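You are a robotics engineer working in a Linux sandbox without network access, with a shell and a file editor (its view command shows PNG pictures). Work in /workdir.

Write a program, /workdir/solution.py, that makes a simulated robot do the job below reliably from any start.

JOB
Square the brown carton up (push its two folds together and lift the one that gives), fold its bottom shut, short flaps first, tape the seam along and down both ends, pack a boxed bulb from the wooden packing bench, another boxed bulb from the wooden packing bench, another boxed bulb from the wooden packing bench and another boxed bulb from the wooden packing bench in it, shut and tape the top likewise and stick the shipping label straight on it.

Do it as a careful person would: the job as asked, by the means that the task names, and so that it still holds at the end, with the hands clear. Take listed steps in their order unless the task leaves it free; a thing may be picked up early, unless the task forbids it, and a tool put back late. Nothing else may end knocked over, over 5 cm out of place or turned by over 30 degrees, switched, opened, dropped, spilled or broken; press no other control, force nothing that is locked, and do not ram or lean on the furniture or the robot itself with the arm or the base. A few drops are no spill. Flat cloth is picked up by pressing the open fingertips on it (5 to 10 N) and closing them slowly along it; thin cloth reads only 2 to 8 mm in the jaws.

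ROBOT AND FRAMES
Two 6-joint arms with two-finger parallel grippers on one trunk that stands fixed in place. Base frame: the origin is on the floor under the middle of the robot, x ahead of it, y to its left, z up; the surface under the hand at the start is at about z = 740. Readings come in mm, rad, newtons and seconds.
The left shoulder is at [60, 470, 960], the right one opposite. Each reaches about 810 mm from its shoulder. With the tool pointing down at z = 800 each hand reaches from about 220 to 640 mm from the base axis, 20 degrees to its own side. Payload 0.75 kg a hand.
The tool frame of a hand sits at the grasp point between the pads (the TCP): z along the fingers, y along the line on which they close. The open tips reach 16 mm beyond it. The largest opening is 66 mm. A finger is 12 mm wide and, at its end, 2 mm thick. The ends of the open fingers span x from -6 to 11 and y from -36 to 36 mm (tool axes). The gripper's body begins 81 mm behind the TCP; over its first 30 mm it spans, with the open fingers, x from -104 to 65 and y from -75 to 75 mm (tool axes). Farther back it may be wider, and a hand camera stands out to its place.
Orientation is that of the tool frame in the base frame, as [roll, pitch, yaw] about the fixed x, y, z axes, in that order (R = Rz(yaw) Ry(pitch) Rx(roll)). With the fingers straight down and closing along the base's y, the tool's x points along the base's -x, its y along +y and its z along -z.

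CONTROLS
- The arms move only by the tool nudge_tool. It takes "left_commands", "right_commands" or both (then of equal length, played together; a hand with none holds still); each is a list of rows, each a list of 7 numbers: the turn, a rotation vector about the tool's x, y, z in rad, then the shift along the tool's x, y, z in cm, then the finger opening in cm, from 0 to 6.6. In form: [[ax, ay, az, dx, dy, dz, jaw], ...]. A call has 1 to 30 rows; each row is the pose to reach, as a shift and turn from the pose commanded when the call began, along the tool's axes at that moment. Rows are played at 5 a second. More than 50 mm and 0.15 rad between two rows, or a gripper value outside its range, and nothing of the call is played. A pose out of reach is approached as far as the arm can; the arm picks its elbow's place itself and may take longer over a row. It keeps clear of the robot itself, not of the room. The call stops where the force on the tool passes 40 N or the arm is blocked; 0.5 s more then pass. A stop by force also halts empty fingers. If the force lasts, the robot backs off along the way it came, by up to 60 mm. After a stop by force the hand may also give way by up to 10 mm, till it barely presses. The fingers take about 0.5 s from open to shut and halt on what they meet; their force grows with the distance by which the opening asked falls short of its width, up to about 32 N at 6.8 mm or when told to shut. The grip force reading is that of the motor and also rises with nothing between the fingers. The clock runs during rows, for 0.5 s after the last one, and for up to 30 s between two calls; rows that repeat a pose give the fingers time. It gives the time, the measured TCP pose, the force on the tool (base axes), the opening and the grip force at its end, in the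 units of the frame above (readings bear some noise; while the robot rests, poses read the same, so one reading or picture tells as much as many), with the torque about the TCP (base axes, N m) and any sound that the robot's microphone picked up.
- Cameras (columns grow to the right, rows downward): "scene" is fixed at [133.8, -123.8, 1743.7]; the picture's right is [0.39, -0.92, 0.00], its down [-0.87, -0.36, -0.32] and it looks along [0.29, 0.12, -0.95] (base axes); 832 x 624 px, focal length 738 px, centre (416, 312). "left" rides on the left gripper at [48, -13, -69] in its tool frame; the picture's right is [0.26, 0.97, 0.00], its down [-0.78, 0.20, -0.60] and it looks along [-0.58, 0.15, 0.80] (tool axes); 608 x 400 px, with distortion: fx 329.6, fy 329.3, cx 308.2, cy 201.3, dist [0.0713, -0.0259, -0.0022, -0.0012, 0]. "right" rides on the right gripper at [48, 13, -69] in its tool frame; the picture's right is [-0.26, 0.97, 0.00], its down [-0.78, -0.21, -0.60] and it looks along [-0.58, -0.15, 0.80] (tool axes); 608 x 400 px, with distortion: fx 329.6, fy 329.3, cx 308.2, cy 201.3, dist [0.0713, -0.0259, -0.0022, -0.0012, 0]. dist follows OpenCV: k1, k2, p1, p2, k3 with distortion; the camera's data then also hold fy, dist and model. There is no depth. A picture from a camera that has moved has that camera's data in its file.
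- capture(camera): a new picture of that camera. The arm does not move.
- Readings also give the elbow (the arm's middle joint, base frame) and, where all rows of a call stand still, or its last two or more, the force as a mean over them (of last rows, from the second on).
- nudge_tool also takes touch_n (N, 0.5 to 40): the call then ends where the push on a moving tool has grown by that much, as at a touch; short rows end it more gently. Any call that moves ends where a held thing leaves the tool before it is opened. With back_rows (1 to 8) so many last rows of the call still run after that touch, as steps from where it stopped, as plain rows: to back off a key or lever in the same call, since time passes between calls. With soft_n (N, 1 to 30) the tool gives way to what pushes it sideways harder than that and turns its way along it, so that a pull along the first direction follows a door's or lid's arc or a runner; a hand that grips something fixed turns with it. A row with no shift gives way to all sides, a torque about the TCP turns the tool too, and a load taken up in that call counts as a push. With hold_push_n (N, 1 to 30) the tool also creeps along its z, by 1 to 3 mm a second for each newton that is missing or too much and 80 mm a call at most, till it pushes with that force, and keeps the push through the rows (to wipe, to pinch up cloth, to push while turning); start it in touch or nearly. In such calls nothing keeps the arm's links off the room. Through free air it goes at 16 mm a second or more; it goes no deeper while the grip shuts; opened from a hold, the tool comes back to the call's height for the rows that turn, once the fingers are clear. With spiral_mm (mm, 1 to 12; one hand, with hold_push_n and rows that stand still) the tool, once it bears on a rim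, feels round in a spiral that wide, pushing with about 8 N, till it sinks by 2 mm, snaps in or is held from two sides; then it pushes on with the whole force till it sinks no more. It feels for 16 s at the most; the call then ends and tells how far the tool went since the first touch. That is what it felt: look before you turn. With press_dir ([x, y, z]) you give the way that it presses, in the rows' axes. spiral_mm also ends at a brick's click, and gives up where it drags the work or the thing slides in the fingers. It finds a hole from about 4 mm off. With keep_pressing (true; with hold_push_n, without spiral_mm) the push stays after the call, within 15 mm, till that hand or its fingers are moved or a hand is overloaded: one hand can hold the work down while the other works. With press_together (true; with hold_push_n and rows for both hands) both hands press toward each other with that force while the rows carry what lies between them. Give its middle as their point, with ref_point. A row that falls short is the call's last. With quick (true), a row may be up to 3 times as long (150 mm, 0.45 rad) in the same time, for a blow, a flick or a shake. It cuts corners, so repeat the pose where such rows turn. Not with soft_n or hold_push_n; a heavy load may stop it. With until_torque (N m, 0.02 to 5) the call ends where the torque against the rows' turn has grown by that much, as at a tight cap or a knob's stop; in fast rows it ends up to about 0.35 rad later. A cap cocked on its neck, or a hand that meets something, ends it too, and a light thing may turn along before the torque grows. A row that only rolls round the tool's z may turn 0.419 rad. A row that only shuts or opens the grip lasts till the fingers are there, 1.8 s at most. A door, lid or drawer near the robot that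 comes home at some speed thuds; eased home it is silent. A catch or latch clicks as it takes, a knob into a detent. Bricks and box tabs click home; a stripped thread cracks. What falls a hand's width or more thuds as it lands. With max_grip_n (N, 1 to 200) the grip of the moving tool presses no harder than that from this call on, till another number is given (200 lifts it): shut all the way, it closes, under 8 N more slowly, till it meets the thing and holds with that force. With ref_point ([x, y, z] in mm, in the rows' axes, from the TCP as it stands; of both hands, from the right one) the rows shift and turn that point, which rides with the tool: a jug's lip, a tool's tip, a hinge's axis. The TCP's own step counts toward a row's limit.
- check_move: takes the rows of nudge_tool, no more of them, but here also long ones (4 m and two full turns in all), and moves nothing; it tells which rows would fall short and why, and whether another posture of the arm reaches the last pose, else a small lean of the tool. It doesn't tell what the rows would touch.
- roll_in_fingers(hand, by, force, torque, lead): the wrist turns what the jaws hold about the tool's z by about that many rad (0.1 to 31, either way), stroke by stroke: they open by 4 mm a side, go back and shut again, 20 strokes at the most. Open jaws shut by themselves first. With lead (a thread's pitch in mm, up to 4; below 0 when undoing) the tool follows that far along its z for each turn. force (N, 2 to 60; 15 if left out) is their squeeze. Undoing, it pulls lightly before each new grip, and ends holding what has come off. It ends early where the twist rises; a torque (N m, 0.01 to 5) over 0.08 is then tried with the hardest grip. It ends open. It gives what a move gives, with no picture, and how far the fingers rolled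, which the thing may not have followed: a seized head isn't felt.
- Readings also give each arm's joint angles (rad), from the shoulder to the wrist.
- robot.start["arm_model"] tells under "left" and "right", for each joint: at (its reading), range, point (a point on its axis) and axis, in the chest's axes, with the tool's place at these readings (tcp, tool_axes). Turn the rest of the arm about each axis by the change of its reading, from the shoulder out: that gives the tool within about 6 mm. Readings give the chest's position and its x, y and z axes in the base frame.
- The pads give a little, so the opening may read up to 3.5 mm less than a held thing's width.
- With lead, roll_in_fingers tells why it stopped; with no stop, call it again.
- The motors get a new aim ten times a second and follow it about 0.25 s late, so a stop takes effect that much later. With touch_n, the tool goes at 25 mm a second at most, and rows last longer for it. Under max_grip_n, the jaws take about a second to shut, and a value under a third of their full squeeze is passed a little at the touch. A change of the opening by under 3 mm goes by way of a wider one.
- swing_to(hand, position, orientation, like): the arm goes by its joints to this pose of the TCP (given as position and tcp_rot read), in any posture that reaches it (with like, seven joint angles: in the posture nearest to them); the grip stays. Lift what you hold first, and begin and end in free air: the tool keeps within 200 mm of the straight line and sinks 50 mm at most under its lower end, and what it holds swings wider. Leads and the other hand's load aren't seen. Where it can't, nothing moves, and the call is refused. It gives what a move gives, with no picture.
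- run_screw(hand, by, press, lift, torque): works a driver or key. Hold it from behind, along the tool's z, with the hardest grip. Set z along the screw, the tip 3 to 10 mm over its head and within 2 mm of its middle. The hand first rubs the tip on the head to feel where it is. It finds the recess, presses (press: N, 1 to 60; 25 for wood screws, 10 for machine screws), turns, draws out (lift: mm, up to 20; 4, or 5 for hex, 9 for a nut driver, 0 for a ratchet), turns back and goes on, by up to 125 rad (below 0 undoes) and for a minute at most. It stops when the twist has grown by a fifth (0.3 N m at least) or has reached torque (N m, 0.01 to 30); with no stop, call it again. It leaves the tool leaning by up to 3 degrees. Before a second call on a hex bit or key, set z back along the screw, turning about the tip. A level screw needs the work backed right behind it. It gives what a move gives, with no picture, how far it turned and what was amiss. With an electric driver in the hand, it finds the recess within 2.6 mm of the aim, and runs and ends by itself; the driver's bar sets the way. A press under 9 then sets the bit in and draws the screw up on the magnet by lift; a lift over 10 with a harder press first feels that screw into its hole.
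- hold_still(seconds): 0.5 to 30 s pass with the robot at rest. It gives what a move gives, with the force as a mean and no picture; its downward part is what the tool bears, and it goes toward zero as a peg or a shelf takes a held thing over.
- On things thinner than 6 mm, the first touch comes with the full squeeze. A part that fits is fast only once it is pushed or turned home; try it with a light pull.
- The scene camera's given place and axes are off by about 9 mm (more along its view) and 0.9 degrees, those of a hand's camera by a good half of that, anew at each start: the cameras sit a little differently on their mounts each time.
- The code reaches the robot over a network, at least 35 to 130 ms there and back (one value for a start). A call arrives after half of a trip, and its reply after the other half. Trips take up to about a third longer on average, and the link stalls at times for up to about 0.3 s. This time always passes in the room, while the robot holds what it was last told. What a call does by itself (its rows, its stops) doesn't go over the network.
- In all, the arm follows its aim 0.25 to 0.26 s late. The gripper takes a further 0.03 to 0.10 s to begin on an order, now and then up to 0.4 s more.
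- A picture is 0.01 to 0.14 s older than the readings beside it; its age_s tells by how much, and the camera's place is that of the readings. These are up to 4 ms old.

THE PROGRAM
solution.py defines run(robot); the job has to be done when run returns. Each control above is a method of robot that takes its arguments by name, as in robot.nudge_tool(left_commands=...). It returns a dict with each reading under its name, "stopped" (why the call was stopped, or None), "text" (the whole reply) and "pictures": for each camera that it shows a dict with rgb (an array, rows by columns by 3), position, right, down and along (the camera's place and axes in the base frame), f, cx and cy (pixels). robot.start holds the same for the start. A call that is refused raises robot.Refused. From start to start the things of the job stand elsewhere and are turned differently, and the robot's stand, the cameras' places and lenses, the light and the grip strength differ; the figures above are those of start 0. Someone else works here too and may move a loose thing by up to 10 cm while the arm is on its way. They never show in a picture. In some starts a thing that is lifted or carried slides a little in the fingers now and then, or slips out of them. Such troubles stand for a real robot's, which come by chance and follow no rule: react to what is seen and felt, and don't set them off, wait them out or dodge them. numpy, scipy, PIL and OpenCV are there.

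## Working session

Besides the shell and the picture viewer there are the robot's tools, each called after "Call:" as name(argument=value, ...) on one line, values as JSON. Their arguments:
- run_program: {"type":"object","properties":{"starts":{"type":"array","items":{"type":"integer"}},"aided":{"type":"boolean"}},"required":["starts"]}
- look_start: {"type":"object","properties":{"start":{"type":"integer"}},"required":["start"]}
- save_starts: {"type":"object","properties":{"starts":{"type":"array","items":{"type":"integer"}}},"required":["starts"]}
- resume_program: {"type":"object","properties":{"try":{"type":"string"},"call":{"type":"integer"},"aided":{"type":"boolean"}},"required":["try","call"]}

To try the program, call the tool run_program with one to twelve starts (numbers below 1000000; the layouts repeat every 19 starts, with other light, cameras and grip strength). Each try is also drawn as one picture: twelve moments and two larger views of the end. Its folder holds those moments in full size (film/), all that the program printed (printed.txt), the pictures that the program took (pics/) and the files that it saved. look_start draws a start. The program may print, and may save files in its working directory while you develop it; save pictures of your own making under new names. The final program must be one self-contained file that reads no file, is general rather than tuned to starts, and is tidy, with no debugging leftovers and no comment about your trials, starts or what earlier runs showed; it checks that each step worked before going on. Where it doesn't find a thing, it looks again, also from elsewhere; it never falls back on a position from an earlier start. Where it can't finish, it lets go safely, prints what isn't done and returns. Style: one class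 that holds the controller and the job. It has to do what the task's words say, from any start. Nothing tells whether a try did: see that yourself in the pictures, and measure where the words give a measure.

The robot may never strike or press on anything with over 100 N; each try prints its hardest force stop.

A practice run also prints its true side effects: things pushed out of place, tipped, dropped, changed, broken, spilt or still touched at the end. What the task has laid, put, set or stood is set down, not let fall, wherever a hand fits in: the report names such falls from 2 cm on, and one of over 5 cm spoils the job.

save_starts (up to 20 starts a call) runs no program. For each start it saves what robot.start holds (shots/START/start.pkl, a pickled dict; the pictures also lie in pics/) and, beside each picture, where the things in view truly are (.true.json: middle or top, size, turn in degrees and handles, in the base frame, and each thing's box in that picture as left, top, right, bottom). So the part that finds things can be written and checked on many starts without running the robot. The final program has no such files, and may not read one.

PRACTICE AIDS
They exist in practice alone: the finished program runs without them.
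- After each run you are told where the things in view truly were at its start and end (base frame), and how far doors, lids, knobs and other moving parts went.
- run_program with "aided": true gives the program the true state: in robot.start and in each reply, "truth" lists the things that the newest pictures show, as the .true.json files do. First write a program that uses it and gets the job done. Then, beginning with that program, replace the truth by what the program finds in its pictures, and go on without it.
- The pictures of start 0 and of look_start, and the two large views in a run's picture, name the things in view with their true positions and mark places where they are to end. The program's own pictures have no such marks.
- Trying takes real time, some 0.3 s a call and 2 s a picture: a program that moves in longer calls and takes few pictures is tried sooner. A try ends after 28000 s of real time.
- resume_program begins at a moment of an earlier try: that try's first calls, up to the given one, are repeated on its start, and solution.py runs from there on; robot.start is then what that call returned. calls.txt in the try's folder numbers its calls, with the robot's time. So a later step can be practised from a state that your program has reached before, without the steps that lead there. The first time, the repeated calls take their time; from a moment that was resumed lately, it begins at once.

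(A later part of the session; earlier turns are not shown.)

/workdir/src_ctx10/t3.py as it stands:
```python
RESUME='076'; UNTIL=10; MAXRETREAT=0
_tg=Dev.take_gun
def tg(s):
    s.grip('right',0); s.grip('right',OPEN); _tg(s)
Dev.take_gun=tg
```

```bash
cd /workdir/src; cat d_job.py
```

```text
    # ------------------------------------------------------------------ places on the bench

    def park(self, *hands):
        self.swing({h: pose([300, 420 * SIDE[h], 1000], DOWN) for h in hands or HANDS})

    def work_spot(self, height):
        """Where both hands reach all round the carton."""
        return flat(max(378, self.near_edge + 128), min(15, self.left_end - 352), BENCH + height, 0)

    def station(self, height):
        """Where the gun can reach down both ends of the carton."""
        return flat(0.55 * self.near_edge + 247, -215, BENCH + height, 46)

    # ------------------------------------------------------------------ the bulbs

    def around_bulb(self, index):
        """What a hand has to keep clear of at a bulb: the label's feeder, the carton and the other bulbs."""
        boxes = [(self.label @ pose([8, 0, -38]), [66, 60, 38])]
        if self.folds is not None:
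            boxes.append((self.carton, HALF + FLAP * Z))
        return boxes + [(bulb, BULB) for k, bulb in self.bulbs.items() if k != index]

    def plan_bulb_grasp(self, index, leans):
        """The plainest way in reach to take a bulb: the tool's pose, its hold, and the jaw.

        A hand that is twisted or tilted a little against the bulb turns it into line as it shuts.
        """
        ways = []
        hands = [(61, 0, 0), *product([OPEN], (0, 12, -12), (0, 14, -14))]
        sides = [turn(X, 90 * k) for k in range(4)] if on_end(self.bulbs[index]) else [np.eye(3), turn(Z, 180)]
        for (lean, back), side, (jaw, twist, tilt) in product(leans, sides, hands):
            hold = bulb_grasp(lean, back)
            grasp = self.bulbs[index] @ pose(R=side) @ pose(hold[2, 3] * Z, turn(Z, twist) @ turn(X, tilt))
            grasp = grasp @ shifted(hold, -hold[2, 3] * Z)
            angles = [solve("left", shifted(grasp, up * Z), 0.08) for up in (0, 75)]
            if all(q is not None and q[4] > 0.25 for q in angles):
                room = clearance(place(grasp, hand_outline(jaw)), self.around_bulb(index))
                cost = lean + 2 * abs(twist) + 2 * abs(tilt) + 5 * grasp[:2, 0].sum() - 6 * min(room, 9) - jaw
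                ways.append((cost, grasp, hold, jaw))
        if not ways:
            raise Mishap("a bulb is out of reach")
        return min(ways, key=lambda way: way[0])[1:]

    def pick_bulb(self, index, leans):
        grasp, hold, jaw = self.plan_bulb_grasp(index, leans)
        self.swing({"left": shifted(grasp, 75 * Z)}, OPEN)
        seen = self.confirm(bulb_thing(self.bulbs[index], KNOWN), "left")
        grasp, self.bulbs[index] = seen @ inverse(self.bulbs[index]) @ grasp, seen
        self.move("left", goal(shifted(grasp, 45 * Z), jaw=jaw), speed=90)
        self.move("left", grasp, speed=90, touch_n=18)
        self.grip("left", 0, 8)
        self.check_bulb()
        self.taken_from = grasp
        self.move("left", shifted(grasp, 75 * Z), speed=120)
        return hold

    def check_bulb(self):
        if not 42 < self.opening("left") < 56:
            raise Mishap("the bulb is not in the fingers")

    def release_bulb(self, jaw):
        self.check_bulb()
        if self.miss("left")[2] > 14:
            raise Mishap("something is under the bulb")
        self.grip("left", jaw)
        self.taken_from = None

    def set_down(self, grasp):
        self.swing({"left": shifted(grasp, 75 * Z)})
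        self.move("left", shifted(grasp, 12 * Z), speed=120)
        self.move("left", grasp, speed=30)
        self.release_bulb(62)
        self.move("left", shifted(grasp, 75 * Z))

    def set_aside(self, index):
        """Lay a bulb in a row at the bench's left end, out of the carton's way."""
        room = list(product(range(-52, 53, 26), range(-42, 43, 21), [0]))
        slots = [flat(max(275, self.near_edge + 36) + 73 * k, min(380, self.left_end - 52), BENCH + BULB[2], 90)
                 for k in range(4)]
        free = [slot for slot in slots if clearance(place(slot, room), self.around_bulb(index)) > 0]
        if not free:
            raise Mishap("there is no room for a bulb")
        leans = [(lean, back) for lean in range(0, 36, 7) for back in (lean / 2, 22)]
        hold = self.pick_bulb(index, [(44, 26), (50, 26)] if on_end(self.bulbs[index]) else leans)
        self.set_down(free[0] @ pose(R=turn(Z, 180)) @ hold)
        self.bulbs[index] = free[0]
        self.bulbs[index] = self.confirm(bulb_thing(free[0], KNOWN), "left")

    def clear_bulb(self, index):
        if self.again:
            self.look_for_bulbs()
        self.set_aside(index)

    def pack_bulb(self, index, end, side):
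        """Set a bulb down in one quarter of the carton, the hand tilted to stay between the flaps."""
        if self.again:
            self.look_for_bulbs()
            if on_end(self.bulbs[index]) or self.bulbs[index][1, 3] < self.left_end - 130:
                self.set_aside(index)
        tilt = 15
        hold = self.pick_bulb(index, [(20 if end < 0 else 0, 8)])
        rest = FLOOR + BULB[2] * (cos(tilt) + sin(tilt))

        def inside(y, z, lean=0):
            R = turn(X, -lean) @ turn(Y, -side * tilt) @ turn(Z, end * 90)
            return self.carton @ pose([side * 32, y, z], R) @ hold

        way = [inside(50, 195, 15), inside(end * 54, 85), inside(end * 54, rest + 12)]
        self.move("left", shifted(self.aimed("left"), 150 * Z))
        self.swing({"left": way[0]})
        self.unmoved()
        self.move("left", *way[1:], speed=80)
        self.move("left", inside(end * 54, rest - 1), speed=30)
        self.release_bulb(OPEN)
        del self.bulbs[index]
        self.move("left", *way[::-1], speed=100)
        self.move("left", shifted(way[0], 150 * Y))

    # ------------------------------------------------------------------ squaring the carton up

    def on_fold(self, hand, blank, gap=0, force=0, up=0):
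        """The goal of a hand whose shut fingertips stand on the bench against its fold of the blank."""
        side = SIDE[hand]
        lean = 42 if hand == "left" else -12
        R = aim([0, -sin(lean), -cos(lean)], -X)
        return goal(blank @ tips_at([0, side * (203.5 + gap), 1 + up], R), -side * force * blank[:3, 1], 0)

    def blank_spot(self):
        """Where both hands reach the folds of the blank, and its flaps stay short of the label."""
        label = place(self.label, sheet(-LABEL[0], 0, -LABEL[1], LABEL[1]))[:, 0].min()
        return flat(min(max(385, self.near_edge + 140), label - 158), min(-110, self.left_end - 470), BENCH, 0)

    def drag_blank(self):
        """Slide the blank into the clear under the right hand's fingertips."""
        def pressing(blank, up=0, force=0):
            return goal(blank @ tips_at([0, 0, 11 + up], DOWN), -force * Z, OPEN)

        self.swing({"right": pressing(self.blank, 70)[0]}, OPEN)
        self.unmoved()
        self.move("right", pressing(self.blank, 14), speed=100)
        self.move("right", pressing(self.blank), pressing(self.blank, force=12), speed=30)
        self.blank = self.blank_spot()
        self.move("right", pressing(self.blank, force=12), speed=60, spin=0.2)
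        self.move("right", pressing(self.blank), pressing(self.blank, 70), speed=80)

    def square(self):
        """Take the blank between its folds, set it straight, and raise it to a tube.

        The squeeze only opens it if the left fingertip meets its fold right between the two layers.
        """
        lying, blank = self.blank, self.blank_spot()

        def folds(blank, gap=0, force=0, up=0):
            return lambda h: self.on_fold(h, blank, gap, force, up)

        def raised(angle, force, inward=0):
            """The right hand's goal at the fold that swings up about the lower layer's crease."""
            R = turn(Y, -np.interp(angle, [30, 85], [0, 28])) @ turn(X, np.interp(angle, [20, 85], [12, -18])) @ DOWN
            fold = np.array([0, inward - 40 - 160 * cos(angle), 7 + 160 * sin(angle)])
            return goal(blank @ pose(fold - R @ [0, 7, 4], R), force, 0)

        def across(angle, force):
            force = force * unit([0, 240 + 160 * cos(angle), -160 * sin(angle)])
            return {"left": self.on_fold("left", blank, 0, force[1], bench + np.interp(angle, [12, 24], [1.3, -0.5])),
                    "right": raised(angle, force - Z, np.interp(angle, [25, 50], [spare, 0]))}

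        self.swing({h: folds(lying, 16, up=90)(h)[0] for h in HANDS}, 0)
        self.unmoved()
        self.together(folds(lying, 16, up=12), speed=100)
        self.together(folds(lying, 14), folds(lying, -2), folds(lying, -2, 4), speed=25)
        self.together(folds(blank, -2, 4), speed=60, spin=0.15)
        spare = 4 + self.miss("right")[1] - self.miss("left")[1]
        self.together(folds(blank, 7, up=2), folds(blank, 7, up=-2.5), speed=20)
        bench = self.miss("left")[2] - 2.5
        self.together(folds(blank, 7, up=bench + 1.3), speed=20)
        self.doubts = [thing(blank_shape, blank)]
        self.carton, self.folds = blank @ pose([0, 80, HALF[0] + 2], turn(Y, -90)), np.array([4.0, 0, 0, 0, 0, 0])
        self.follow([across(*stage) for stage in ((2.5, 0), (2.5, 6), (9, 8), (11, 24), (17, 14), (28, 8))], speed=20)
        if self.miss("left")[1] - self.miss("right")[1] > 6:
            self.follow([across(angle, 6) for angle in (20, 10, 3)], speed=40)
            raise Mishap("the blank does not open")
        self.follow([across(angle, 9) for angle in range(40, 91, 10)], speed=45)
        self.follow([{"left": self.on_fold("left", blank, up=bench), "right": raised(92, [0, 4, -10])}])
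        self.move("left", self.on_fold("left", blank, 30, up=10), self.on_fold("left", blank, 100, up=130), speed=90)
        self.move("right", *[raised(angle, [0, 3, np.interp(angle, [90, 130], [-10, -6])])
                             for angle in range(100, 131, 10)], speed=50)
        self.wait(3)
        self.move("right", *[raised(angle, [0, 0, -2]) for angle in range(120, 69, -10)], speed=60)
        self.move("right", shifted(self.aimed("right"), [0, -60, 50]))

    # ------------------------------------------------------------------ moving the carton

    def on_end_wall(self, hand, carton, hold, pitch, gap, force):
        """The goal of a hand whose open fingertips press on its end wall of the carton."""
        spot, lean, camera = hold
        out = SIDE[hand] * Y
        R = aim(-out * cos(pitch) - lean * sin(pitch), camera * lean)
        point = spot + out * (HALF[1] + CARD / 2 + 6 * sin(pitch) + gap)
        return goal(carton @ tips_at(point, R), carton[:3, :3] @ -out * force, OPEN)

    def carry(self, path, hold, pitches):
        """Clamp the carton between the hands by its end walls and take it along a path of poses.

        Each hand takes the first of the pitches, a pair for the start and the end, that it can reach with.
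        """
        def holding(hand, pair, stop, gap=0, force=0, up=0):
            return self.on_end_wall(hand, shifted(path[stop], up * Z), hold, np.linspace(*pair, len(path))[stop], gap, force)

        def hands(*stage, **more):
            return lambda h: holding(h, chosen[h], *stage, **more)

        stages = [(0, 35, 0, 70), *[(stop, 0) for stop in range(len(path))], (-1, 35, 0, 70)]
        chosen = {h: max(pitches, key=lambda pair: all(solve(h, holding(h, pair, *stage)[0], 0.1) is not None for stage in stages))
                  for h in HANDS}
        self.swing({h: hands(0, 35, up=70)(h)[0] for h in HANDS}, jaw=OPEN)
        self.unmoved()
        self.together(hands(0, 20))
        self.together(hands(0, 2), hands(0, 0, SQUEEZE), speed=40)
        self.carton = path[-1]
        self.together(*[hands(stop, 0, SQUEEZE) for stop in range(1, len(path) - 1)], speed=100, spin=0.45)
        self.together(hands(-1, 0, SQUEEZE, -2), hands(-1, 0, 0, -1), hands(-1, 15), speed=30)
        self.together(hands(-1, 20), hands(-1, 35, up=70))

    def carton_level(self):
        """How the carton is turned, leaving aside its yaw."""
        return turn(Z, -yaw_of(self.carton)) @ self.carton[:3, :3]

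    def shift_carton(self, to):
        start, up = self.carton, self.carton_level()[2]
        path = [shifted(blend(start, to, t), 14 * Z) for t in np.linspace(0, 1, 5)]
        self.carry([start, *path, to], (32 * up, up, -1), [(62, 62), (50, 62), (40, 62), (30, 62)])

    def roll_carton(self, below, above):
        """Give the carton a quarter turn away from the robot, in the air, and take it to the work spot.

        below and above tell how far it extends from its middle along its own z.
        """
        start, level = self.carton, self.carton_level()
        corners = np.array([[x, 0, z] for x in (-HALF[0] - 2, HALF[0] + 2) for z in (-below, above)])
        end = turned = self.work_spot(0) @ pose(R=turn(Y, 90) @ level)
        spot, lean, pitches = 21 * unit(Z - X), unit(Z - X), [(32, 48), (24, 48), (16, 48)]
        if below == above:
            # An untaped tube would shear shut unless both fingertips of a hand lie across its wall.
            spot, lean, pitches = 25 * Z, -X, [(20, 20), (12, 20), (28, 20)]
            turned = shifted(end, min(self.blank_spot()[0, 3] - end[0, 3], 0) * X)

        def standing(carton, room):
            return shifted(carton, (BENCH + room - place(carton, corners)[:, 2].min()) * Z)

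        path = [start, *[standing(blend(start, turned, t), 18) for t in np.linspace(0, 1, 10)], standing(end, 18), standing(end, 0)]
        self.carry(path, (level.T @ spot, level.T @ lean, 1), pitches)

    # ------------------------------------------------------------------ the flaps

    def at_rim(self, hand, tip, far, roll=0, pitch=25, push=(0, 0, 0), jaw=OPEN):
        """The goal with one fingertip at tip (x, outward, above the short flaps' crease).

        The other finger lies on the carton's far (1) or near (-1) side of it, or rolled over it.
        """
        along = np.array([0, -SIDE[hand] * cos(pitch), -sin(pitch)])
        Q = turn(along, far * SIDE[hand] * roll)
        middle = np.array([tip[0], SIDE[hand] * tip[1], tip[2] + HALF[2] - 4]) + Q @ X * far * jaw / 2
        return goal(self.carton @ tips_at(middle, Q @ aim(along, Z)), self.carton[:3, :3] @ push, jaw)

    def crease_flap(self, far):
        """Hold both short flaps down with one finger each and wrap a long flap over with the others."""
        def both(tip, roll=0, down=0, jaw=OPEN):
            return {h: self.at_rim(h, tip, far, roll, push=(0, 0, -down), jaw=jaw) for h in HANDS}

        def folding(angle):
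            r = np.interp(angle, [30, 110], [62, 38])
            tip = far * 48, HALF[1] - r * sin(angle) + 4 * cos(angle), r * cos(angle) + 3 * sin(angle)
            return both(tip, down=np.interp(angle, [60, 110], [0, 4]))

        def wrapping(roll, jaw=OPEN):
            return both((far * (42 - roll / 5), 82, 8 * sin(roll) - 10), roll, 4, jaw)

        self.swing({h: g[0] for h, g in both((far * 48, 185, 85)).items()}, OPEN)
        self.unmoved()
        if far < 0:
            self.follow([both((far * 48, 145, 55))])
            self.follow([folding(angle) for angle in range(0, 111, 10)], speed=60)
        else:
            self.follow([both((far * 48, 170, 55)), both((far * 48, 82, 30)), both((far * 46, 82, -8), down=4)], speed=80)
        self.follow([wrapping(25), wrapping(50)], spin=0.5)
        self.play([wrapping(min(54 + 4.2 * k, 92), 61 - 5 * (k // 2)) for k in range(18)], max_grip_n=12)
        self.wait(5)
        self.play([wrapping(92, jaw) for jaw in np.repeat((30, 42, 54, OPEN), 2)], max_grip_n=200)
        self.follow([both((far * 22, 86, 24), 92), both((far * 22, 175, 36), 92), both((far * 22, 190, 70), 45)], speed=100)
        self.folds[[2 + (far > 0), 4, 5]] = 36, 75, 75

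    def press_flaps(self):
        """Press both long flaps flat for a while, so that they stay well over."""
        def pressing(hand, angle):
            far, r = -SIDE[hand], np.interp(angle, [30, 90], [62, 50])
            tip = far * (82 - r * sin(angle) + 3 * cos(angle)), 4, 4 + r * cos(angle) + 2 * sin(angle)
            force = np.interp(angle, [30, 60, 80, 90], [0, 5, 6, 10])
            return self.at_rim(hand, tip, far, pitch=45, push=-force * np.array([far * cos(angle), 0, sin(angle)]))

        def over(x, y):
            return lambda h: self.at_rim(h, (-SIDE[h] * x, y, 110), -SIDE[h], pitch=45)

        self.swing({h: over(75, 150)(h)[0] for h in HANDS}, OPEN)
        self.unmoved()
        self.together(over(75, 4), lambda h: pressing(h, 10))
        self.follow([{h: pressing(h, angle) for h in HANDS} for angle in range(20, 91, 10)], speed=50)
        self.wait(5)
        self.together(lambda h: pressing(h, 60), over(55, 10), over(55, 150), speed=120)
        self.folds[2:4] = 50

    def spread_flaps(self):
        """Bend the long flaps outward, so that the hand fits in between them."""
        def inside(x, z, out=0, force=0):
            def make(hand):
                side = SIDE[hand]
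                R = aim([0, -side * cos(50), -sin(50)], -Z)
                return goal(self.carton @ tips_at([side * x, side * out, z], R), self.carton[:3, 0] * side * force, 0)
            return make

        self.swing({h: inside(55, 175, 120)(h)[0] for h in HANDS}, 0)
        self.unmoved()
        self.together(inside(55, 165), inside(55, 120))
        self.together(*[inside(HALF[0] + 62 * sin(angle) - 5 * cos(angle), HALF[2] + 62 * cos(angle) + 3 * sin(angle),
                               force=angle / 30) for angle in range(0, 56, 11)], speed=50)
        self.wait(3)
        self.together(inside(95, 122), inside(70, 170), inside(60, 180, 120), speed=100)
        self.folds[2:4] = -20
```

```bash
cd /workdir/src; cat g_label.py; cat h.py; cat t3.py; cat ../dev/sm.py
```

```text
    # ------------------------------------------------------------------ the label

    def on_label(self, label, along=0, up=0, jaw=None):
        """The left hand's goal with the label's near end between its fingertips."""
        R = turn(Z, self.label_twist) @ aim(X * cos(LABEL_PITCH) - Z * sin(LABEL_PITCH), Y)
        return goal(label @ tips_at([LABEL_PINCH - LABEL[0] + along, 0, up], R), jaw=jaw)

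    def take_label(self):
        """Lift the label's free end with one finger, pinch it and peel it off the feeder."""
        if self.again:
            self.label = pose_of(self.find([thing(label_shape, self.label)], ["left"]))
        for self.label_twist in (0, -8, -16):
            if solve("left", self.on_label(self.label, 5)[0], 0.12) is not None:
                break
        self.swing({"left": self.on_label(self.label, -45, 50)[0]}, OPEN)
        self.label = self.confirm(thing(label_shape, self.label, KNOWN), "left")
        self.move("left", self.on_label(self.label, -25, jaw=30), self.on_label(self.label), speed=50)
        self.move("left", self.on_label(self.label, 0, 2, 14), self.on_label(self.label, 2, 12, 8), speed=15)
        self.grip("left", 0)
        self.move("left", self.on_label(self.label, 12, 52), speed=30)
        self.move("left", self.on_label(self.label, 5, 130), speed=70)
        self.has_label = True
        self.move("left", shifted(self.aimed("left"), [420 - self.aimed("left")[0, 3], 0, 30]), speed=120)

    def label_spot(self):
        """On one long flap, overlapping the tape and reading along it."""
        return self.carton @ flat(LABEL_ACROSS, 0, TOP, -90)

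    def stick_label(self):
        """Lay the label on a flap, far end first; hold it there while the fingers leave; press it on."""
        def pressing(x, y, up=0, force=0):
            return self.on_top(LABEL_ACROSS + x, y, 200, -1, up, force)

        def press(x, y):
            self.move("right", pressing(x, y, 14), speed=90)
            self.press_down("right", partial(pressing, x, y), 12)

        label = self.label_spot()
        self.swing({"left": self.on_label(label, 30, 125)[0], "right": pressing(-120, -90, 60)[0]})
        self.unmoved()
        self.move("left", self.on_label(label, 31, 80), speed=60)
        self.move("left", self.on_label(label, 30, 68), speed=15)
        self.move("left", *[self.on_label(label, 100 * (1 - cos(a)) + 2, 100 * sin(a)) for a in (35, 25, 15, 8)], speed=25)
        press(0, -19)
        self.has_label = False
        self.grip("left", 14)
        self.move("left", self.on_label(label, -25, 22), speed=20)
        self.move("left", self.on_label(label, -70, 70), speed=80)
        self.park("left")
        spots = (0, -19), (22, -14), (22, 20), (-26, 12), (-26, -22), (0, 17)
        for last, spot in zip(spots, spots[1:]):
            self.move("right", pressing(*last, 14), speed=60)
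            press(*spot)
        self.move("right", pressing(*spots[-1], 70), speed=80)

# ======================= development harness =======================
from scipy.optimize import least_squares
import pickle, os, sys, traceback, glob
np.set_printoptions(precision=2,suppress=True,linewidth=200)
MOCK=os.getcwd().startswith('/tmp/mock')
_log=sys.stdout if MOCK else open('log.txt','w')
def say(*a): print(*a,file=_log,flush=True)
def f0(v): return '['+' '.join(str(int(round(float(x)))) for x in v)+']'
def hand_points(j):
    P=[]
    for z in (16,0,-25,-50,-80):
        for s in (1,-1):
            for x in (-6,min(6+(16-z)*.34,30)): P.append([x,s*(j/2+2+min((16-z)*.42,25)),z])
    P+=[[x,y,z] for x in (-35,35) for y in (-75,-35,0,35,75) for z in (-81,-105)]
    P+=[[x,y,z] for x in (-104,-70) for y in (-25,25) for z in (-95,-135)]+[[65,y,z] for y in (-30,30) for z in (-69,-120)]
    P+=[[35*cos(a),35*sin(a),z] for a in range(0,360,60) for z in (-150,-200,-235)]
    return np.array(P)
def boxdist(T,half,P):
    d=np.abs(place(inverse(T),P))-half
    return (np.linalg.norm(np.maximum(d,0),axis=1)+np.minimum(d.max(1),0)).min()
class Dev(Packer):
    QUIET=True; WATCH=('brown carton','shipping label')
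    def __init__(s,robot):
        if RESUME and not MOCK:
            s.robot=robot; s.reply=robot.start
        else: super().__init__(robot); s.number=0
        s.truth={}; s.shown={}; s.states={}; s.tr=[]; s.note(robot.start)
        if RESUME and not MOCK:
            S=min((pickle.load(open(f,'rb')) for f in glob.glob(f'/workdir/runs/{RESUME}*/states.pkl')),key=lambda S:min(abs(k-s.reply['time'])+np.linalg.norm(pickle.loads(v).get('sent',{}).get('left',np.eye(4))[:3,3]-s.reply['left_position'])/100 for k,v in S.items())); s.states={k:v for k,v in S.items() if k<=s.reply['time']+.35}
            say('resume',s.reply['time'],max(s.states)); s.__dict__.update(pickle.loads(s.states[max(s.states)])); s.doubts=[]; s.__dict__.setdefault('gun_home',None); s.__dict__.setdefault('has_label',False)
    def keep(s):
        s.states[round(s.reply['time'],1)]=pickle.dumps({k:v for k,v in s.__dict__.items() if k not in('robot','reply','states','shown','tr','pictures','doubts','handle_seen') and not callable(v) and k[0]!='_'})
        pickle.dump(s.states,open('states.pkl','wb'))
    def note(s,r):
        s.tr=r.get('truth',[])
        for t in s.tr:
            if t['name']=='boxed bulb': s.tb=getattr(s,'tb',[])[-11:]+[t]
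            if t['name']!='boxed bulb': s.truth[t['name'].replace('brown carton ','')]=t
    def show(s):
        o=[]
        for t in s.tr:
            n=t['name'].replace('brown carton ','')
            if 'now' in t: o.append(f"{''.join(w[0] for w in n.split())}={t['now']:.0f}")
            elif n in s.WATCH: o.append(f"{n.split()[-1]}{f0(t['centre'])}y{t['yaw']:.0f}t{t['tilt']}")
        key=lambda x:x.split('=')[0].split('[')[0]; o=[x.replace('=-0','=0') for x in sorted(o)]
        new=[x for x in o if s.shown.get(key(x))!=x and key(x) not in('rw','bw')]; s.shown.update({key(x):x for x in o})
        if new and not MOCK: say('   T:',' '.join(new))
    def obstacles(s):
        e=getattr(s,'near_edge',205)+35
        o={'plat':(pose([0,0,800]),[160,420,90])}
        if hasattr(s,'label'):
            o['feeder']=(s.label@pose([14,0,-38]),[72,60,38]); o['leaflet']=(pose([e+305+50+5,-190+s.dy,873],turn(Y,19.7)),[5,210,143])
            fn=[f.name for f in traceback.extract_stack()]
            if 'swing' in fn or 'square' in fn or 'carry' in fn:
                for k,b in s.bulbs.items(): o[f'bulb{k}']=(b,BULB)
                if s.load['right'] is None: o['roll']=(s.gun0@pose([-101,60,0]),[50,50,29]); o['handle']=(s.gun0@pose([-231,34,0]),[64,11,14])
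            if ('swing' in fn or 'take_gun' in fn or 'put_gun_back' in fn) and s.folds is not None: o['carton']=(s.carton,[82,122,58 if s.folds[2]>=90 else 100 if s.folds[2]>45 else 136])
        return o
    def play(s,steps,**kw):
        for h in steps[0]:
            for i,st in enumerate(steps):
                if solve(h,st[h][0]) is None: say('UNREACHABLE',h,i,len(steps),f0(st[h][0][:3,3]),st[h][0][:3,2],'wrist',np.linalg.norm(place(st[h][0],-200*Z)-[60,470*SIDE[h],960]).round()); break
        if MOCK:
            o=[]
            for h in steps[0]:
                Q=np.array([solve(h,st[h][0]) for st in steps if solve(h,st[h][0]) is not None]).reshape(-1,6)
                if len(Q) and (np.abs(np.diff(Q,axis=0)).max(initial=0)>.5 or (Q-JOINT_LOW).min()<.06 or (JOINT_HIGH-Q).min()<.06 or Q[:,4].min()<.15 or Q[:,2].min()<.45): o.append(f'{h} joints {Q.min(0)} {Q.max(0)}')
                P=np.vstack([place(st[h][0],hand_points(st[h][2] if st[h][2] is not None else s.jaw[h])) for st in steps])
                if s.load[h] is not None: P=np.vstack([P]+[place(st[h][0]@inverse(s.held),GUNP) for st in steps])
                if s.load[h] is not None and s.load[h][0]>3:
                    lo=min(place(st[h][0]@inverse(s.held),GUNP)[:,2].min() for st in steps)-BENCH
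                    if lo<18: o.append(f'gun low {lo:.0f}')
                if h=='left' and s.has_label and 'swing' in [f.name for f in traceback.extract_stack()]: P=np.vstack([P]+[place(st[h][0],[[-38,0,115],[38,0,115]]) for st in steps])
                for n,(T,half) in s.obstacles().items():
                    d=boxdist(T,np.array(half),P)
                    if d<10: o.append(f'{h} {n} {d:.0f}')
            if len(steps[0])==2 or True:
                d=min(np.linalg.norm(place(st.get('left',s.target['left'])[0],hand_points(66))[:,None]-place(st.get('right',s.target['right'])[0],hand_points(66)),axis=2).min() for st in steps)
                if d<35: o.append(f'hands {d:.0f}')
            if o: say('  !',s.where(),'; '.join(o))
        return super().play(steps,**kw)
    def where(s):
        st=[f for f in traceback.extract_stack() if f.name not in('play','follow','move','together','send','swing','where','watch','look','find','find_carton','see_carton','confirm','unmoved','grip','<module>','run','_run_code')]
        return f'{st[-1].name}:{st[-1].lineno}' if st else ''
    def send(s,rows,options):
        ok=super().send(rows,options); L=s.reply
        if not MOCK and not (s.QUIET and ok):
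            say(f"t{L['time']:.1f} {s.where()} "+' | '.join(f"{h[0]} {f0(s.tool(h)[:3,3])} e{f0(s.tool(h)[:3,3]-s.aimed(h)[:3,3])} F{f0(L[h+'_ft_force'])} j{L[h+'_opening']}" for h in rows[0]))
        if L['stopped']: say('   STOP',L['stopped'][:160])
        for l in L['text'].split('\n'):
            if l and l!=L["stopped"] and not l.startswith(('left_','right_','time','chest','left joints allow','right joints allow','stops so far','heard: rip')): say('   >>',l[:200])
        return ok
    def capture(s,camera):
        r=s.robot.capture(camera=camera); s.note(r); s.show(); return s.picture_from(camera,r['pictures'][camera])
    def look(s,*c): return [] if MOCK else super().look(*c)
    def press_down(s,hand,*a):
        super().press_down(hand,*a)
        if not MOCK and hand=='left': say('   hold',f0(s.miss(hand)),'z',round(s.tool(hand)[2,3]-s.carton[2,3],1),'F',f0(s.reply[hand+'_ft_force']))
    def grip(s,hand,jaw,force=200):
        o=super().grip(hand,jaw,force)
        if not MOCK and jaw==0: say('   grip',hand,o,s.reply[hand+'_gripper_force'])
        return 20 if MOCK and hand=='right' else o
    def survey(s):
        if not MOCK:
            t0=time.process_time(); super().survey(); say('  bench',round(s.near_edge),round(s.left_end),'blank',xyy(s.blank),'label',xyy(s.label),*[xyy(b) for b in s.bulbs.values()],'cpu',round(time.process_time()-t0))
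            return say('  ',*[f0(s.error[c]*([1e3]*6+[1]*3+[1e3]*3)) for c in CAMERAS])
        k=int(os.environ.get('K',10))
        L={}; exec(open('/workdir/dev/layouts.py').read().replace("__name__=='__main__'","0"),L); o,b=L['things'](k)
        lw=o.get('left wall',o.get('back wall')); yaw=np.degrees(np.arctan2(-lw['axis'][1],-lw['axis'][0]))
        s.blank=flat(*lw['centre'][:2],740,yaw)@pose([0,-120 if 'left wall' in o else 80,0])
        s.bulbs=dict(enumerate(sorted([flat(*t['centre'],t['yaw']) for t in b],key=lambda T:-T[1,3]))); t=o['shipping label']; s.label=flat(*t['centre'],t['yaw']+90)
        dx,dy=SHIFT.get(k,(0,0)); s.near_edge=205+dx; s.left_end=390+dy; s.dy=dy
        g=[float(v) for v in os.environ.get('G','424,-548,5').split(',')]; s.gun0=flat(g[0]+dx,g[1]+dy,769,g[2])@pose([142,-51,0])
        for h in HANDS: s.synchronise(h)
        s.park()
    def calibrate(s,*a):
        th=super().calibrate(*a); say('  fits',f0([t.fit*100 for t in th])); return th
    def find(s,items,hands=HANDS,**k):
        if not MOCK: return super().find(items,hands,**k)
        s.watch(items[0].guess[:3,3],hands); return items[0]
    def locate(s,item,pictures):
        g=item.guess; super().locate(item,pictures)
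        say('   locate',getattr(item.shape,'__name__','stuck')[:6],xyy(pose_of(item)),'z',round(item.guess[2,3]),'d',f0(pose_of(item)[:2,3]-g[:2,3]),f0(item.more+item.change[6:]),'fit',round(item.fit,2),int(item.count)); return item
    def confirm(s,item,hand,*a):
        if MOCK: return item.guess
        g=item.guess; s._all=[]
        try: return super().confirm(item,hand,*a)
        finally:
            item=max(s._all,key=lambda e:e.fit-apart(g,e.guess)[0]/400)
            say('   confirm',item.shape.__name__[:5],xyy(pose_of(item)),'d',(pose_of(item)-g)[:2,3].round(1),round(wrap(yaw_of(pose_of(item))-yaw_of(g)),1),'fit',round(item.fit,2),int(item.count),'tint',round(colour_share(s._pic,item),2),f0([e.fit*100 for e in s._all]))
    def adjust(s,things,*a,**k): super().adjust(things,*a,**k); s._fit=things[0].fit; s._pic=a[0][0]; s._all=getattr(s,'_all',[])[-2:]+[things[0]]
    def gun_has_slid(s):
        r=not MOCK and super().gun_has_slid()
        if r: say('   >> slid')
        return r
    def unmoved(s):
        if not MOCK: super().unmoved()
    def likeliest(s,item,pictures):
        if len(pictures)==1:
            n=s.search(item,pictures,(20,20),range(-6,7,2))[0]; f=s.search(item,pictures,(120,120),range(-39,40,3))[0]
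            say('   hover',s.where(),round(n[0]),f0((n[1]-item.guess)[:2,3]),'far',round(f[0]),f0((f[1]-item.guess)[:2,3]))
        return super().likeliest(item,pictures)
    def find_gun(s):
        if MOCK:
            for eye in ((320,-500,1100),(410,-600,1080),(250,-620,1050)): s.swing({'right':viewpoint('right',np.array(eye),np.array([450,-530,BENCH]))},OPEN)
            return s.gun0
        G=super().find_gun(); t=s.truth.get('red tape gun'); say('   gun',xyy(G),xyy(flat(*t['centre'],t['yaw'])@pose([142,-51,0])) if t else ''); return G
    def measure_gun(s):
        if MOCK: s.held=gun_grasp(float(os.environ.get('H',70))); return 1
        fit=super().measure_gun(); say('   gun in hand',fit,round(s._fit,2),'hang',round(s.hang(),1),'at',place(s.held,9*Z).round(1))
        if s.truth:
            s.capture('left'); H,x=s.true_gun(); say('     true',x[:3].round(1),place(H,9*Z).round(1),'roller err',(inverse(s.held)-inverse(H))[:3,3].round(1))
        return fit
    def tape_shows(s):
        r=MOCK or super().tape_shows(); say('   tape shows',r); return r
    def move(s,hand,*g,**k):
        super().move(hand,*g,**k)
        if not MOCK and k.get('speed') in(26,12) and hand=='right':
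            w=(s.aimed('right')@pose(R=turn(Y,0))@inverse(s.held))[:3,3]; m=(place(s.tool('right')@inverse(s.aimed('right')),w)-w)@s.carton[:3,:3]
            o=''
            if s.truth:
                s.capture('scene'); H,x=s.true_gun(); G=inverse(s.carton)@s.tool('right')@inverse(H); o=f'true roller {f0(G[:3,3])} hang,pry {f0(x[:2])}'
            say('   feel',m.round(1),'along',place(s.held,9*Z)[0].round(1),o)
    def pick_bulb(s,*a): s._hold=super().pick_bulb(*a); return s._hold
    def release_bulb(s,jaw):
        if s.truth and not MOCK and hasattr(s,'_hold'):
            s.note(s.robot.capture(camera='left')); B=s.tool('left')@inverse(s._hold); t=min((t for t in s.tr if t['name']=='boxed bulb'),key=lambda t:np.linalg.norm(t['centre']-B[:3,3]),default=None)
            if t: say('   held bulb',f0(place(inverse(B),t['centre'])),'tilt',t.get('tilt'),'miss',f0(s.miss('left')))
        super().release_bulb(jaw)
    def look_for_bulbs(s): super().look_for_bulbs(); say('   bulbs',*[xyy(b)+'E'*int(on_end(b)) for b in s.bulbs.values()])
    def label_shows(s): return MOCK or super().label_shows()
    def retreat(s):
        say('RETREAT',traceback.format_exc().strip().split('\n')[-1],[f'{f.name}:{f.lineno}' for f in traceback.extract_tb(sys.exc_info()[2])][2:]); s.retreats=getattr(s,'retreats',0)+1
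        if s.retreats>MAXRETREAT: raise SystemError('too many retreats')
        super().retreat()
    def true_gun(s):
        t=s.truth['red tape gun']; T=s.tool('right')
        mk=lambda x:pose(x[3:],turn(X,x[2])@turn(Z,x[1])@gun_grasp(x[0])[:3,:3])
        def f(x):
            G=T@inverse(mk(x))
            return np.r_[place(G,[-142,51,0])-t['centre'],place(G,HANDLE)-t['handles'][0],np.degrees(np.arccos(G[2,2]))-t['tilt'],x[2]*.3,(x[4]-33)*.2]
        r=least_squares(f,[70,0,0,-220,34,0])
        return mk(r.x),r.x
    def run(s):
        steps=s.steps()
        for s.number in range(s.number,min(len(steps),UNTIL+1)):
            what,step=steps[s.number]; s.keep(); say('==',s.number,what,round(s.reply['time'],1))
            if not s.attempt(what,step): return say('FAILED',what)
        s.number+=1; s.keep(); say('== end',round(s.reply['time'],1))
import time
def xyy(T): return '('+' '.join(f'{v:.0f}' for v in (*T[:2,3],yaw_of(T)))+')'
RESUME=None; UNTIL=99; MAXRETREAT=2
SHIFT={10:(0,100),1:(50,-50),5:(50,50),14:(50,50),8:(50,50),13:(50,50),3:(50,50),11:(50,50),2:(50,-50),6:(50,-50),16:(50,-50),17:(50,0),12:(50,0),9:(50,0)}
GUNP=np.array([[-101+53*cos(a),60.5+53*sin(a),z] for a in range(0,360,30) for z in (-28,28)]+[[x,y,z] for x in (11,-60) for y in (-11,11) for z in (-28,28)])
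HANDLE=np.array([-236,34,0])
def go(s): s.run()
def run(robot):
    s=Dev(robot)
    try: go(s)
    except Exception as e: say('ABORT',repr(e)); say('' if isinstance(e,SystemError) else traceback.format_exc()[-900:]); print('ABORT',repr(e))
RESUME='088_start15'; UNTIL=10; MAXRETREAT=0
_mv=Dev.move
def mv(s,hand,*g,**k):
    if hand=='right' and k.get('speed')==35:
        A=s.aimed('right'); n=max(1,round(apart(A,g[0][0])[0]/22))
        for i in range(1,n+1):
            _mv(s,hand,(blend(A,g[0][0],i/n),g[0][1],g[0][2]),**k)
            s.capture('scene'); s.capture('left'); H,x=s.true_gun(); G=inverse(s.carton)@s.tool('right')@inverse(H)
            say('   seg',G[:3,3].round(1),f0(x[:2]),'lean',round(np.degrees(np.arcsin(-G[2,0]))),'miss',f0(s.miss('right')),'F',f0(s.reply['right_ft_force']),[l for l in s.reply['text'].split('\n') if 'heard' in l])
    else: _mv(s,hand,*g,**k)
Dev.move=mv
import sys,glob,re
# anomalies of a run
for d in sorted(glob.glob(f'/workdir/runs/{sys.argv[1]}_*')):
    if len(sys.argv)>2 and d.split('start')[1] not in sys.argv[2:]: continue
    L=open(d+'/log.txt').read().split('\n'); print('#',d.split('/')[-1]); step=''; first=True
    for l in L:
        if l.startswith('=='):
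            step=l.split()[1]; first=True
            if 'end' in l.split()[1]: print(l)
            continue
        m=re.search(r'fit ([\d.]+)',l); bad=False
        if l.startswith(('RETREAT','FAILED','ABORT')) or 'STOP' in l or '>>' in l and l.strip()!='>> heard: snap' or 'fits' in l or 'shows False' in l or 'hand False' in l or 'UNREACH' in l or re.match(r't\d',l): bad=True
        if l.startswith('   confirm') and (float(m[1])<.78 or float(re.search(r"tint ([\d.]+)",l)[1])<.78): bad=True
        if l.startswith('   locate'):
            if first and float(m[1])<.64: bad=True
            first=False
        else: first=True
        if l.startswith('   hover'):
            w=l.replace('[',' ').replace(']',' ').split()
            if float(w[6])>float(w[2])+2: bad=True
        if bad: print(' ',step,l.strip().replace('<run_path>.Mishap: ','')[:170])
```

```bash
cd /workdir; grep -n "" runs/091_start26/log.txt | sed -n '/== 10/,$p' | grep -v "T:" | cut -c1-190 | head -70; echo; grep -n "" runs/091_start29/log.txt | sed -n '/== 10/,$p' | grep -v "T:" | cut -c1-190 | head -70
```

```text
75:== 10 tape the bottom 554.3
76:   hover likeliest:1795 112 [4 0] far 112 [4 0]
79:   locate carton (362 -211 46) z 876 d [2 4] [0 0 49 49 89 87] fit 0.84 1334
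80:   locate carton (272 -54 12) z 876 d [-111 -63] [-3 0 15 49 57 76] fit 0.36 1232
81:   gun (629 -592 -3) (638 -588 -2)
82:   confirm gun_s (629 -592 -3) d [ 0.  -0.1] -0.2 fit 0.89 91 tint 1.0 [88 89 88]
83:   grip right 22.3 9.5
84:   grip right 22.1 19.1
85:   gun in hand False 0.57 hang 68.0 at [-218.   34.  -11.]
86:     true [53.  -0.2  0. ] [-220.    37.2  -12.1] roller err [-50.5  -2.3  29.6]
87:   gun in hand True 0.67 hang 51.1 at [-220.    34.   -12.3]
88:     true [53.  -0.2  0. ] [-219.4   37.3  -12.2] roller err [ 5.8 -2.3 -4.4]
89:   grip right 22.1 10.2
90:   gun (628 -592 -3) (637 -588 -2)
91:   confirm gun_s (628 -592 -3) d [-0. -0.] -0.2 fit 0.89 90 tint 1.0 [73 89 89]
92:   grip right 22.5 6.5
93:   grip right 22.3 18.6
94:   gun in hand False 0.55 hang 68.0 at [-218.   34.  -11.]
95:     true [53.2  0.1  0.8] [-219.6   36.4  -10.8] roller err [-48.6  -2.7  29. ]
96:   gun in hand False 0.59 hang 68.0 at [-218.   34.  -11.]
97:     true [53.6 -0.2  1.5] [-219.2   37.1  -11.6] roller err [-48.4  -2.1  28.9]
98:   gun in hand False 0.59 hang 68.0 at [-218.   34.  -11.]
99:     true [53.6 -0.2  1.5] [-219.2   37.1  -11.4] roller err [-48.2  -2.1  28.8]
100:   gun in hand False 0.6 hang 68.0 at [-218.   34.  -11.]
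101:     true [53.6 -0.2  1.5] [-219.1   36.9  -11.2] roller err [-48.   -1.9  28.7]
102:   gun in hand False 0.56 hang 68.0 at [-218.   34.  -11.]
103:     true [53.3 -0.4  1. ] [-219.3   36.7  -11.3] roller err [-48.8  -1.   29. ]
104:RETREAT <run_path>.Mishap: the tape gun is not to be seen in the fingers ['tape:1459', 'fetch_gun:1334', 'settle_gun:1328']
105:   grip right 22.3 10.5
106:   locate carton (362 -211 46) z 876 d [0 0] [0 0 49 49 86 86] fit 0.83 1327
107:   locate carton (362 -211 46) z 876 d [0 0] [0 0 49 49 86 86] fit 0.82 1330
108:   gun (629 -591 -2) (638 -587 -2)
109:   confirm gun_s (629 -591 -3) d [0.1 0. ] -0.2 fit 0.86 91 tint 1.0 [86 86 86]
110:   grip right 22.5 6.0
111:   grip right 22.3 22.1
112:   gun in hand False 0.59 hang 68.0 at [-218.   34.  -11.]
113:     true [70.7  0.4  1.3] [-221.8   36.8  -10.3] roller err [ 8.  -4.  -7.4]
114:   gun in hand True 0.79 hang 70.4 at [-219.7   34.   -12.4]
115:     true [70.6  0.4  1.3] [-221.8   36.9  -10.2] roller err [ 1.4 -4.1 -2.5]
116:   hover likeliest:1795 44 [0 0] far 44 [0 0]
117:   hold [-1 -1 4] z 75.1 F [2 -2 22]
120:   feel [0.2 0.7 2.4] along -219.7 true roller [15 -139 1] hang,pry [75 -7]
121:   hold [-2 0 0] z 69.3 F [1 -1 24]
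123:   feel [ 0.6 -6.   2.7] along -219.7 true roller [25 -48 70] hang,pry [76 -6]
125:   feel [-1.5 -5.  -0.4] along -223.0 true roller [23 -47 70] hang,pry [76 -6]
126:   >> heard: snap
128:   feel [-2.9 -5.9 -0.6] along -222.9 true roller [21 28 69] hang,pry [76 -6]
130:   feel [  1.7 -32.   17.9] along -222.6 true roller [25 73 71] hang,pry [78 -1]
132:   feel [  1.4 -30.6  18.1] along -222.6 true roller [25 70 71] hang,pry [77 -2]
133:   feel [  2.1 -31.3  19.1] along -222.6 true roller [24 65 70] hang,pry [77 -3]
134:   feel [  1.4 -32.9  17.5] along -222.6 true roller [24 68 70] hang,pry [78 -2]
135:   feel [  2.9 -34.3  18.4] along -222.6 true roller [24 67 70] hang,pry [77 -1]
136:t926.9 roll:1380 r [476 -306 1202] e[1 -3 4] F[1 1 1] j7.6
137:   STOP stopped in row 11 (right hand): the held thing left the tool; the commanded pose is now the measured one
138:RETREAT <run_path>.Mishap: the arm was stopped ['tape:1461', 'run_tape:1431', 'roll:1380', 'move:1811', 'move:602', 'follow:599', 'play:1735', 'play:575']
141:   locate carton (426 -298 86) z 876 d [56 -79] [0 0 90 90 90 90] fit 0.32 1246
142:   locate carton (342 -215 52) z 876 d [-19 -4] [-1 0 47 47 80 85] fit 0.29 1275
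143:   locate carton (292 -413 -10) z 876 d [0 5] [0 0 90 90 90 90] fit 0.4 1065
144:   locate carton (340 -531 48) z 876 d [-106 -121] [0 0 47 50 85 87] fit 0.79 944
145:RETREAT <run_path>.Mishap: a pose is out of reach ['bring:1579', 'shift_carton:1169', 'carry:1153', 'swing:612']
147:   locate carton (340 -537 48) z 876 d [0 -6] [-1 0 46 47 84 87] fit 0.78 1199
148:   locate carton (340 -537 48) z 876 d [0 -6] [0 0 46 50 84 87] fit 0.76 1191
149:RETREAT <run_path>.Mishap: a pose is out of reach ['bring:1579', 'shift_carton:1169', 'carry:1153', 'swing:612']
151:   locate carton (341 -537 48) z 876 d [1 -1] [0 0 46 51 84 86] fit 0.76 1218
152:   locate carton (341 -538 48) z 876 d [0 -1] [-1 0 46 50 84 87] fit 0.8 1214
153:RETREAT <run_path>.Mishap: a pose is out of reach ['bring:1579', 'shift_carton:1169', 'carry:1153', 'swing:612']
154:FAILED tape the bottom

59:== 10 tape the bottom 484.6
60:   hover likeliest:1795 125 [4 0] far 125 [4 0]
63:   locate carton (362 -211 46) z 876 d [2 4] [0 0 49 48 90 87] fit 0.87 1402
64:   locate carton (309 -73 -5) z 876 d [-72 -89] [1 0 28 21 80 82] fit 0.3 1445
65:   gun (566 -487 4) (570 -486 5)
66:   confirm gun_s (566 -488 4) d [-0.  -0.2] -0.1 fit 0.94 82 tint 1.0 [94 94 94]
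67:   grip right 23.8 9.4
68:   grip right 22.1 20.0
69:t549.6 settle_gun:1317 r [384 -559 1007] e[-3 -5 -10] F[0 0 -1] j0.0
70:   STOP stopped in row 12 (right hand): the held thing left the tool; the commanded pose is now the measured one
71:RETREAT <run_path>.Mishap: the arm was stopped ['tape:1459', 'fetch_gun:1334', 'settle_gun:1317', 'swing:614', 'follow:599', 'play:1735', 'play:575']
72:   locate carton (361 -211 46) z 876 d [0 0] [0 0 49 48 85 87] fit 0.87 1411
73:   locate carton (361 -211 46) z 876 d [0 0] [0 0 49 48 85 87] fit 0.87 1410
74:   gun (493 -762 -1) (498 -761 -0)
75:   confirm gun_s (493 -763 -1) d [ 0.1 -0.8] -0.4 fit 0.85 85 tint 1.0 [81 85 85]
76:   grip right 22.2 6.8
77:   grip right 21.9 22.5
78:   gun in hand True 0.82 hang 71.7 at [-218.2   34.   -12.1]
79:     true [71.9  0.4  0.1] [-219.3   34.   -13.6] roller err [-1.1 -1.4 -0.6]
80:   hover likeliest:1795 79 [0 0] far 79 [0 0]
81:   hold [-3 -1 6] z 76.4 F [1 -3 25]
84:   feel [-1.5  2.2  1.9] along -218.2 true roller [4 -138 -6] hang,pry [75 -8]
85:   hold [-1 0 -1] z 69.8 F [0 -1 23]
87:   feel [ -9.8  -7.2 -11.7] along -218.2 true roller [34 -58 44] hang,pry [83 -7]
88:   feel [ -8.1  -3.6 -11.9] along -210.5 true roller [35 -59 37] hang,pry [83 -7]
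90:   feel [ -4.  -25.3  -3.6] along -204.9 true roller [-7 -57 65] hang,pry [74 -18]
91:   feel [ -1.1 -21.1  -3.3] along -202.1 true roller [-11 -59 65] hang,pry [72 -20]
92:   >> heard: snap
94:   feel [  2.7 -31.2  15.7] along -199.6 true roller [-37 20 74] hang,pry [68 -10]
96:   feel [  2.4 -28.7  13.2] along -199.6 true roller [-107 82 28] hang,pry [52 5]
97:   feel [  2.7 -28.4  12.3] along -199.6 true roller [-106 83 28] hang,pry [52 5]
98:   feel [  3.3 -28.9  10.1] along -199.6 true roller [-107 82 27] hang,pry [52 4]
100:   >> slid
102:   gun in hand True 0.65 hang 67.3 at [-234.9   34.   -13.6]
103:     true [69.1  4.6  0.1] [-249.3   34.4  -30.4] roller err [-13.3 -20.1  -7.1]
104:   grip right 15.1 10.5
106:   locate carton (323 -126 55) z 876 d [-45 91] [0 0 90 90 90 90] fit 0.73 1173
107:   locate carton (322 -126 55) z 876 d [-39 85] [0 0 89 89 85 84] fit 0.73 1409
108:   tape shows False
109:RETREAT <run_path>.Mishap: the pictures show that it did not work []
110:   hover likeliest:1795 61 [4 0] far 61 [4 0]
112:   locate carton (360 -213 46) z 876 d [0 2] [0 0 90 90 90 90] fit 0.8 1337
113:   locate carton (361 -214 46) z 876 d [38 -87] [0 0 90 90 90 90] fit 0.8 1333
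115:   gun (619 -552 -9) (622 -553 -10)
116:RETREAT <run_path>.Mishap: the tape gun is out of reach ['tape:1459', 'fetch_gun:1333', 'take_gun:1293', 'gun_arc:1288']
117:   locate carton (359 -213 46) z 876 d [0 0] [0 0 90 90 90 90] fit 0.81 1327
118:   locate carton (360 -213 46) z 876 d [0 0] [0 0 90 90 90 90] fit 0.81 1331
119:   tape shows False
120:   gun (619 -552 -9) (622 -553 -10)
121:RETREAT <run_path>.Mishap: the tape gun is out of reach ['tape:1459', 'fetch_gun:1333', 'take_gun:1293', 'gun_arc:1288']
122:   locate carton (360 -213 46) z 876 d [0 0] [0 0 90 90 90 90] fit 0.82 1333
123:   locate carton (359 -213 46) z 876 d [0 0] [0 0 90 90 90 90] fit 0.81 1334
124:   tape shows False
125:   gun (619 -552 -9) (622 -553 -10)
126:RETREAT <run_path>.Mishap: the tape gun is out of reach ['tape:1459', 'fetch_gun:1333', 'take_gun:1293', 'gun_arc:1288']
127:FAILED tape the bottom
```

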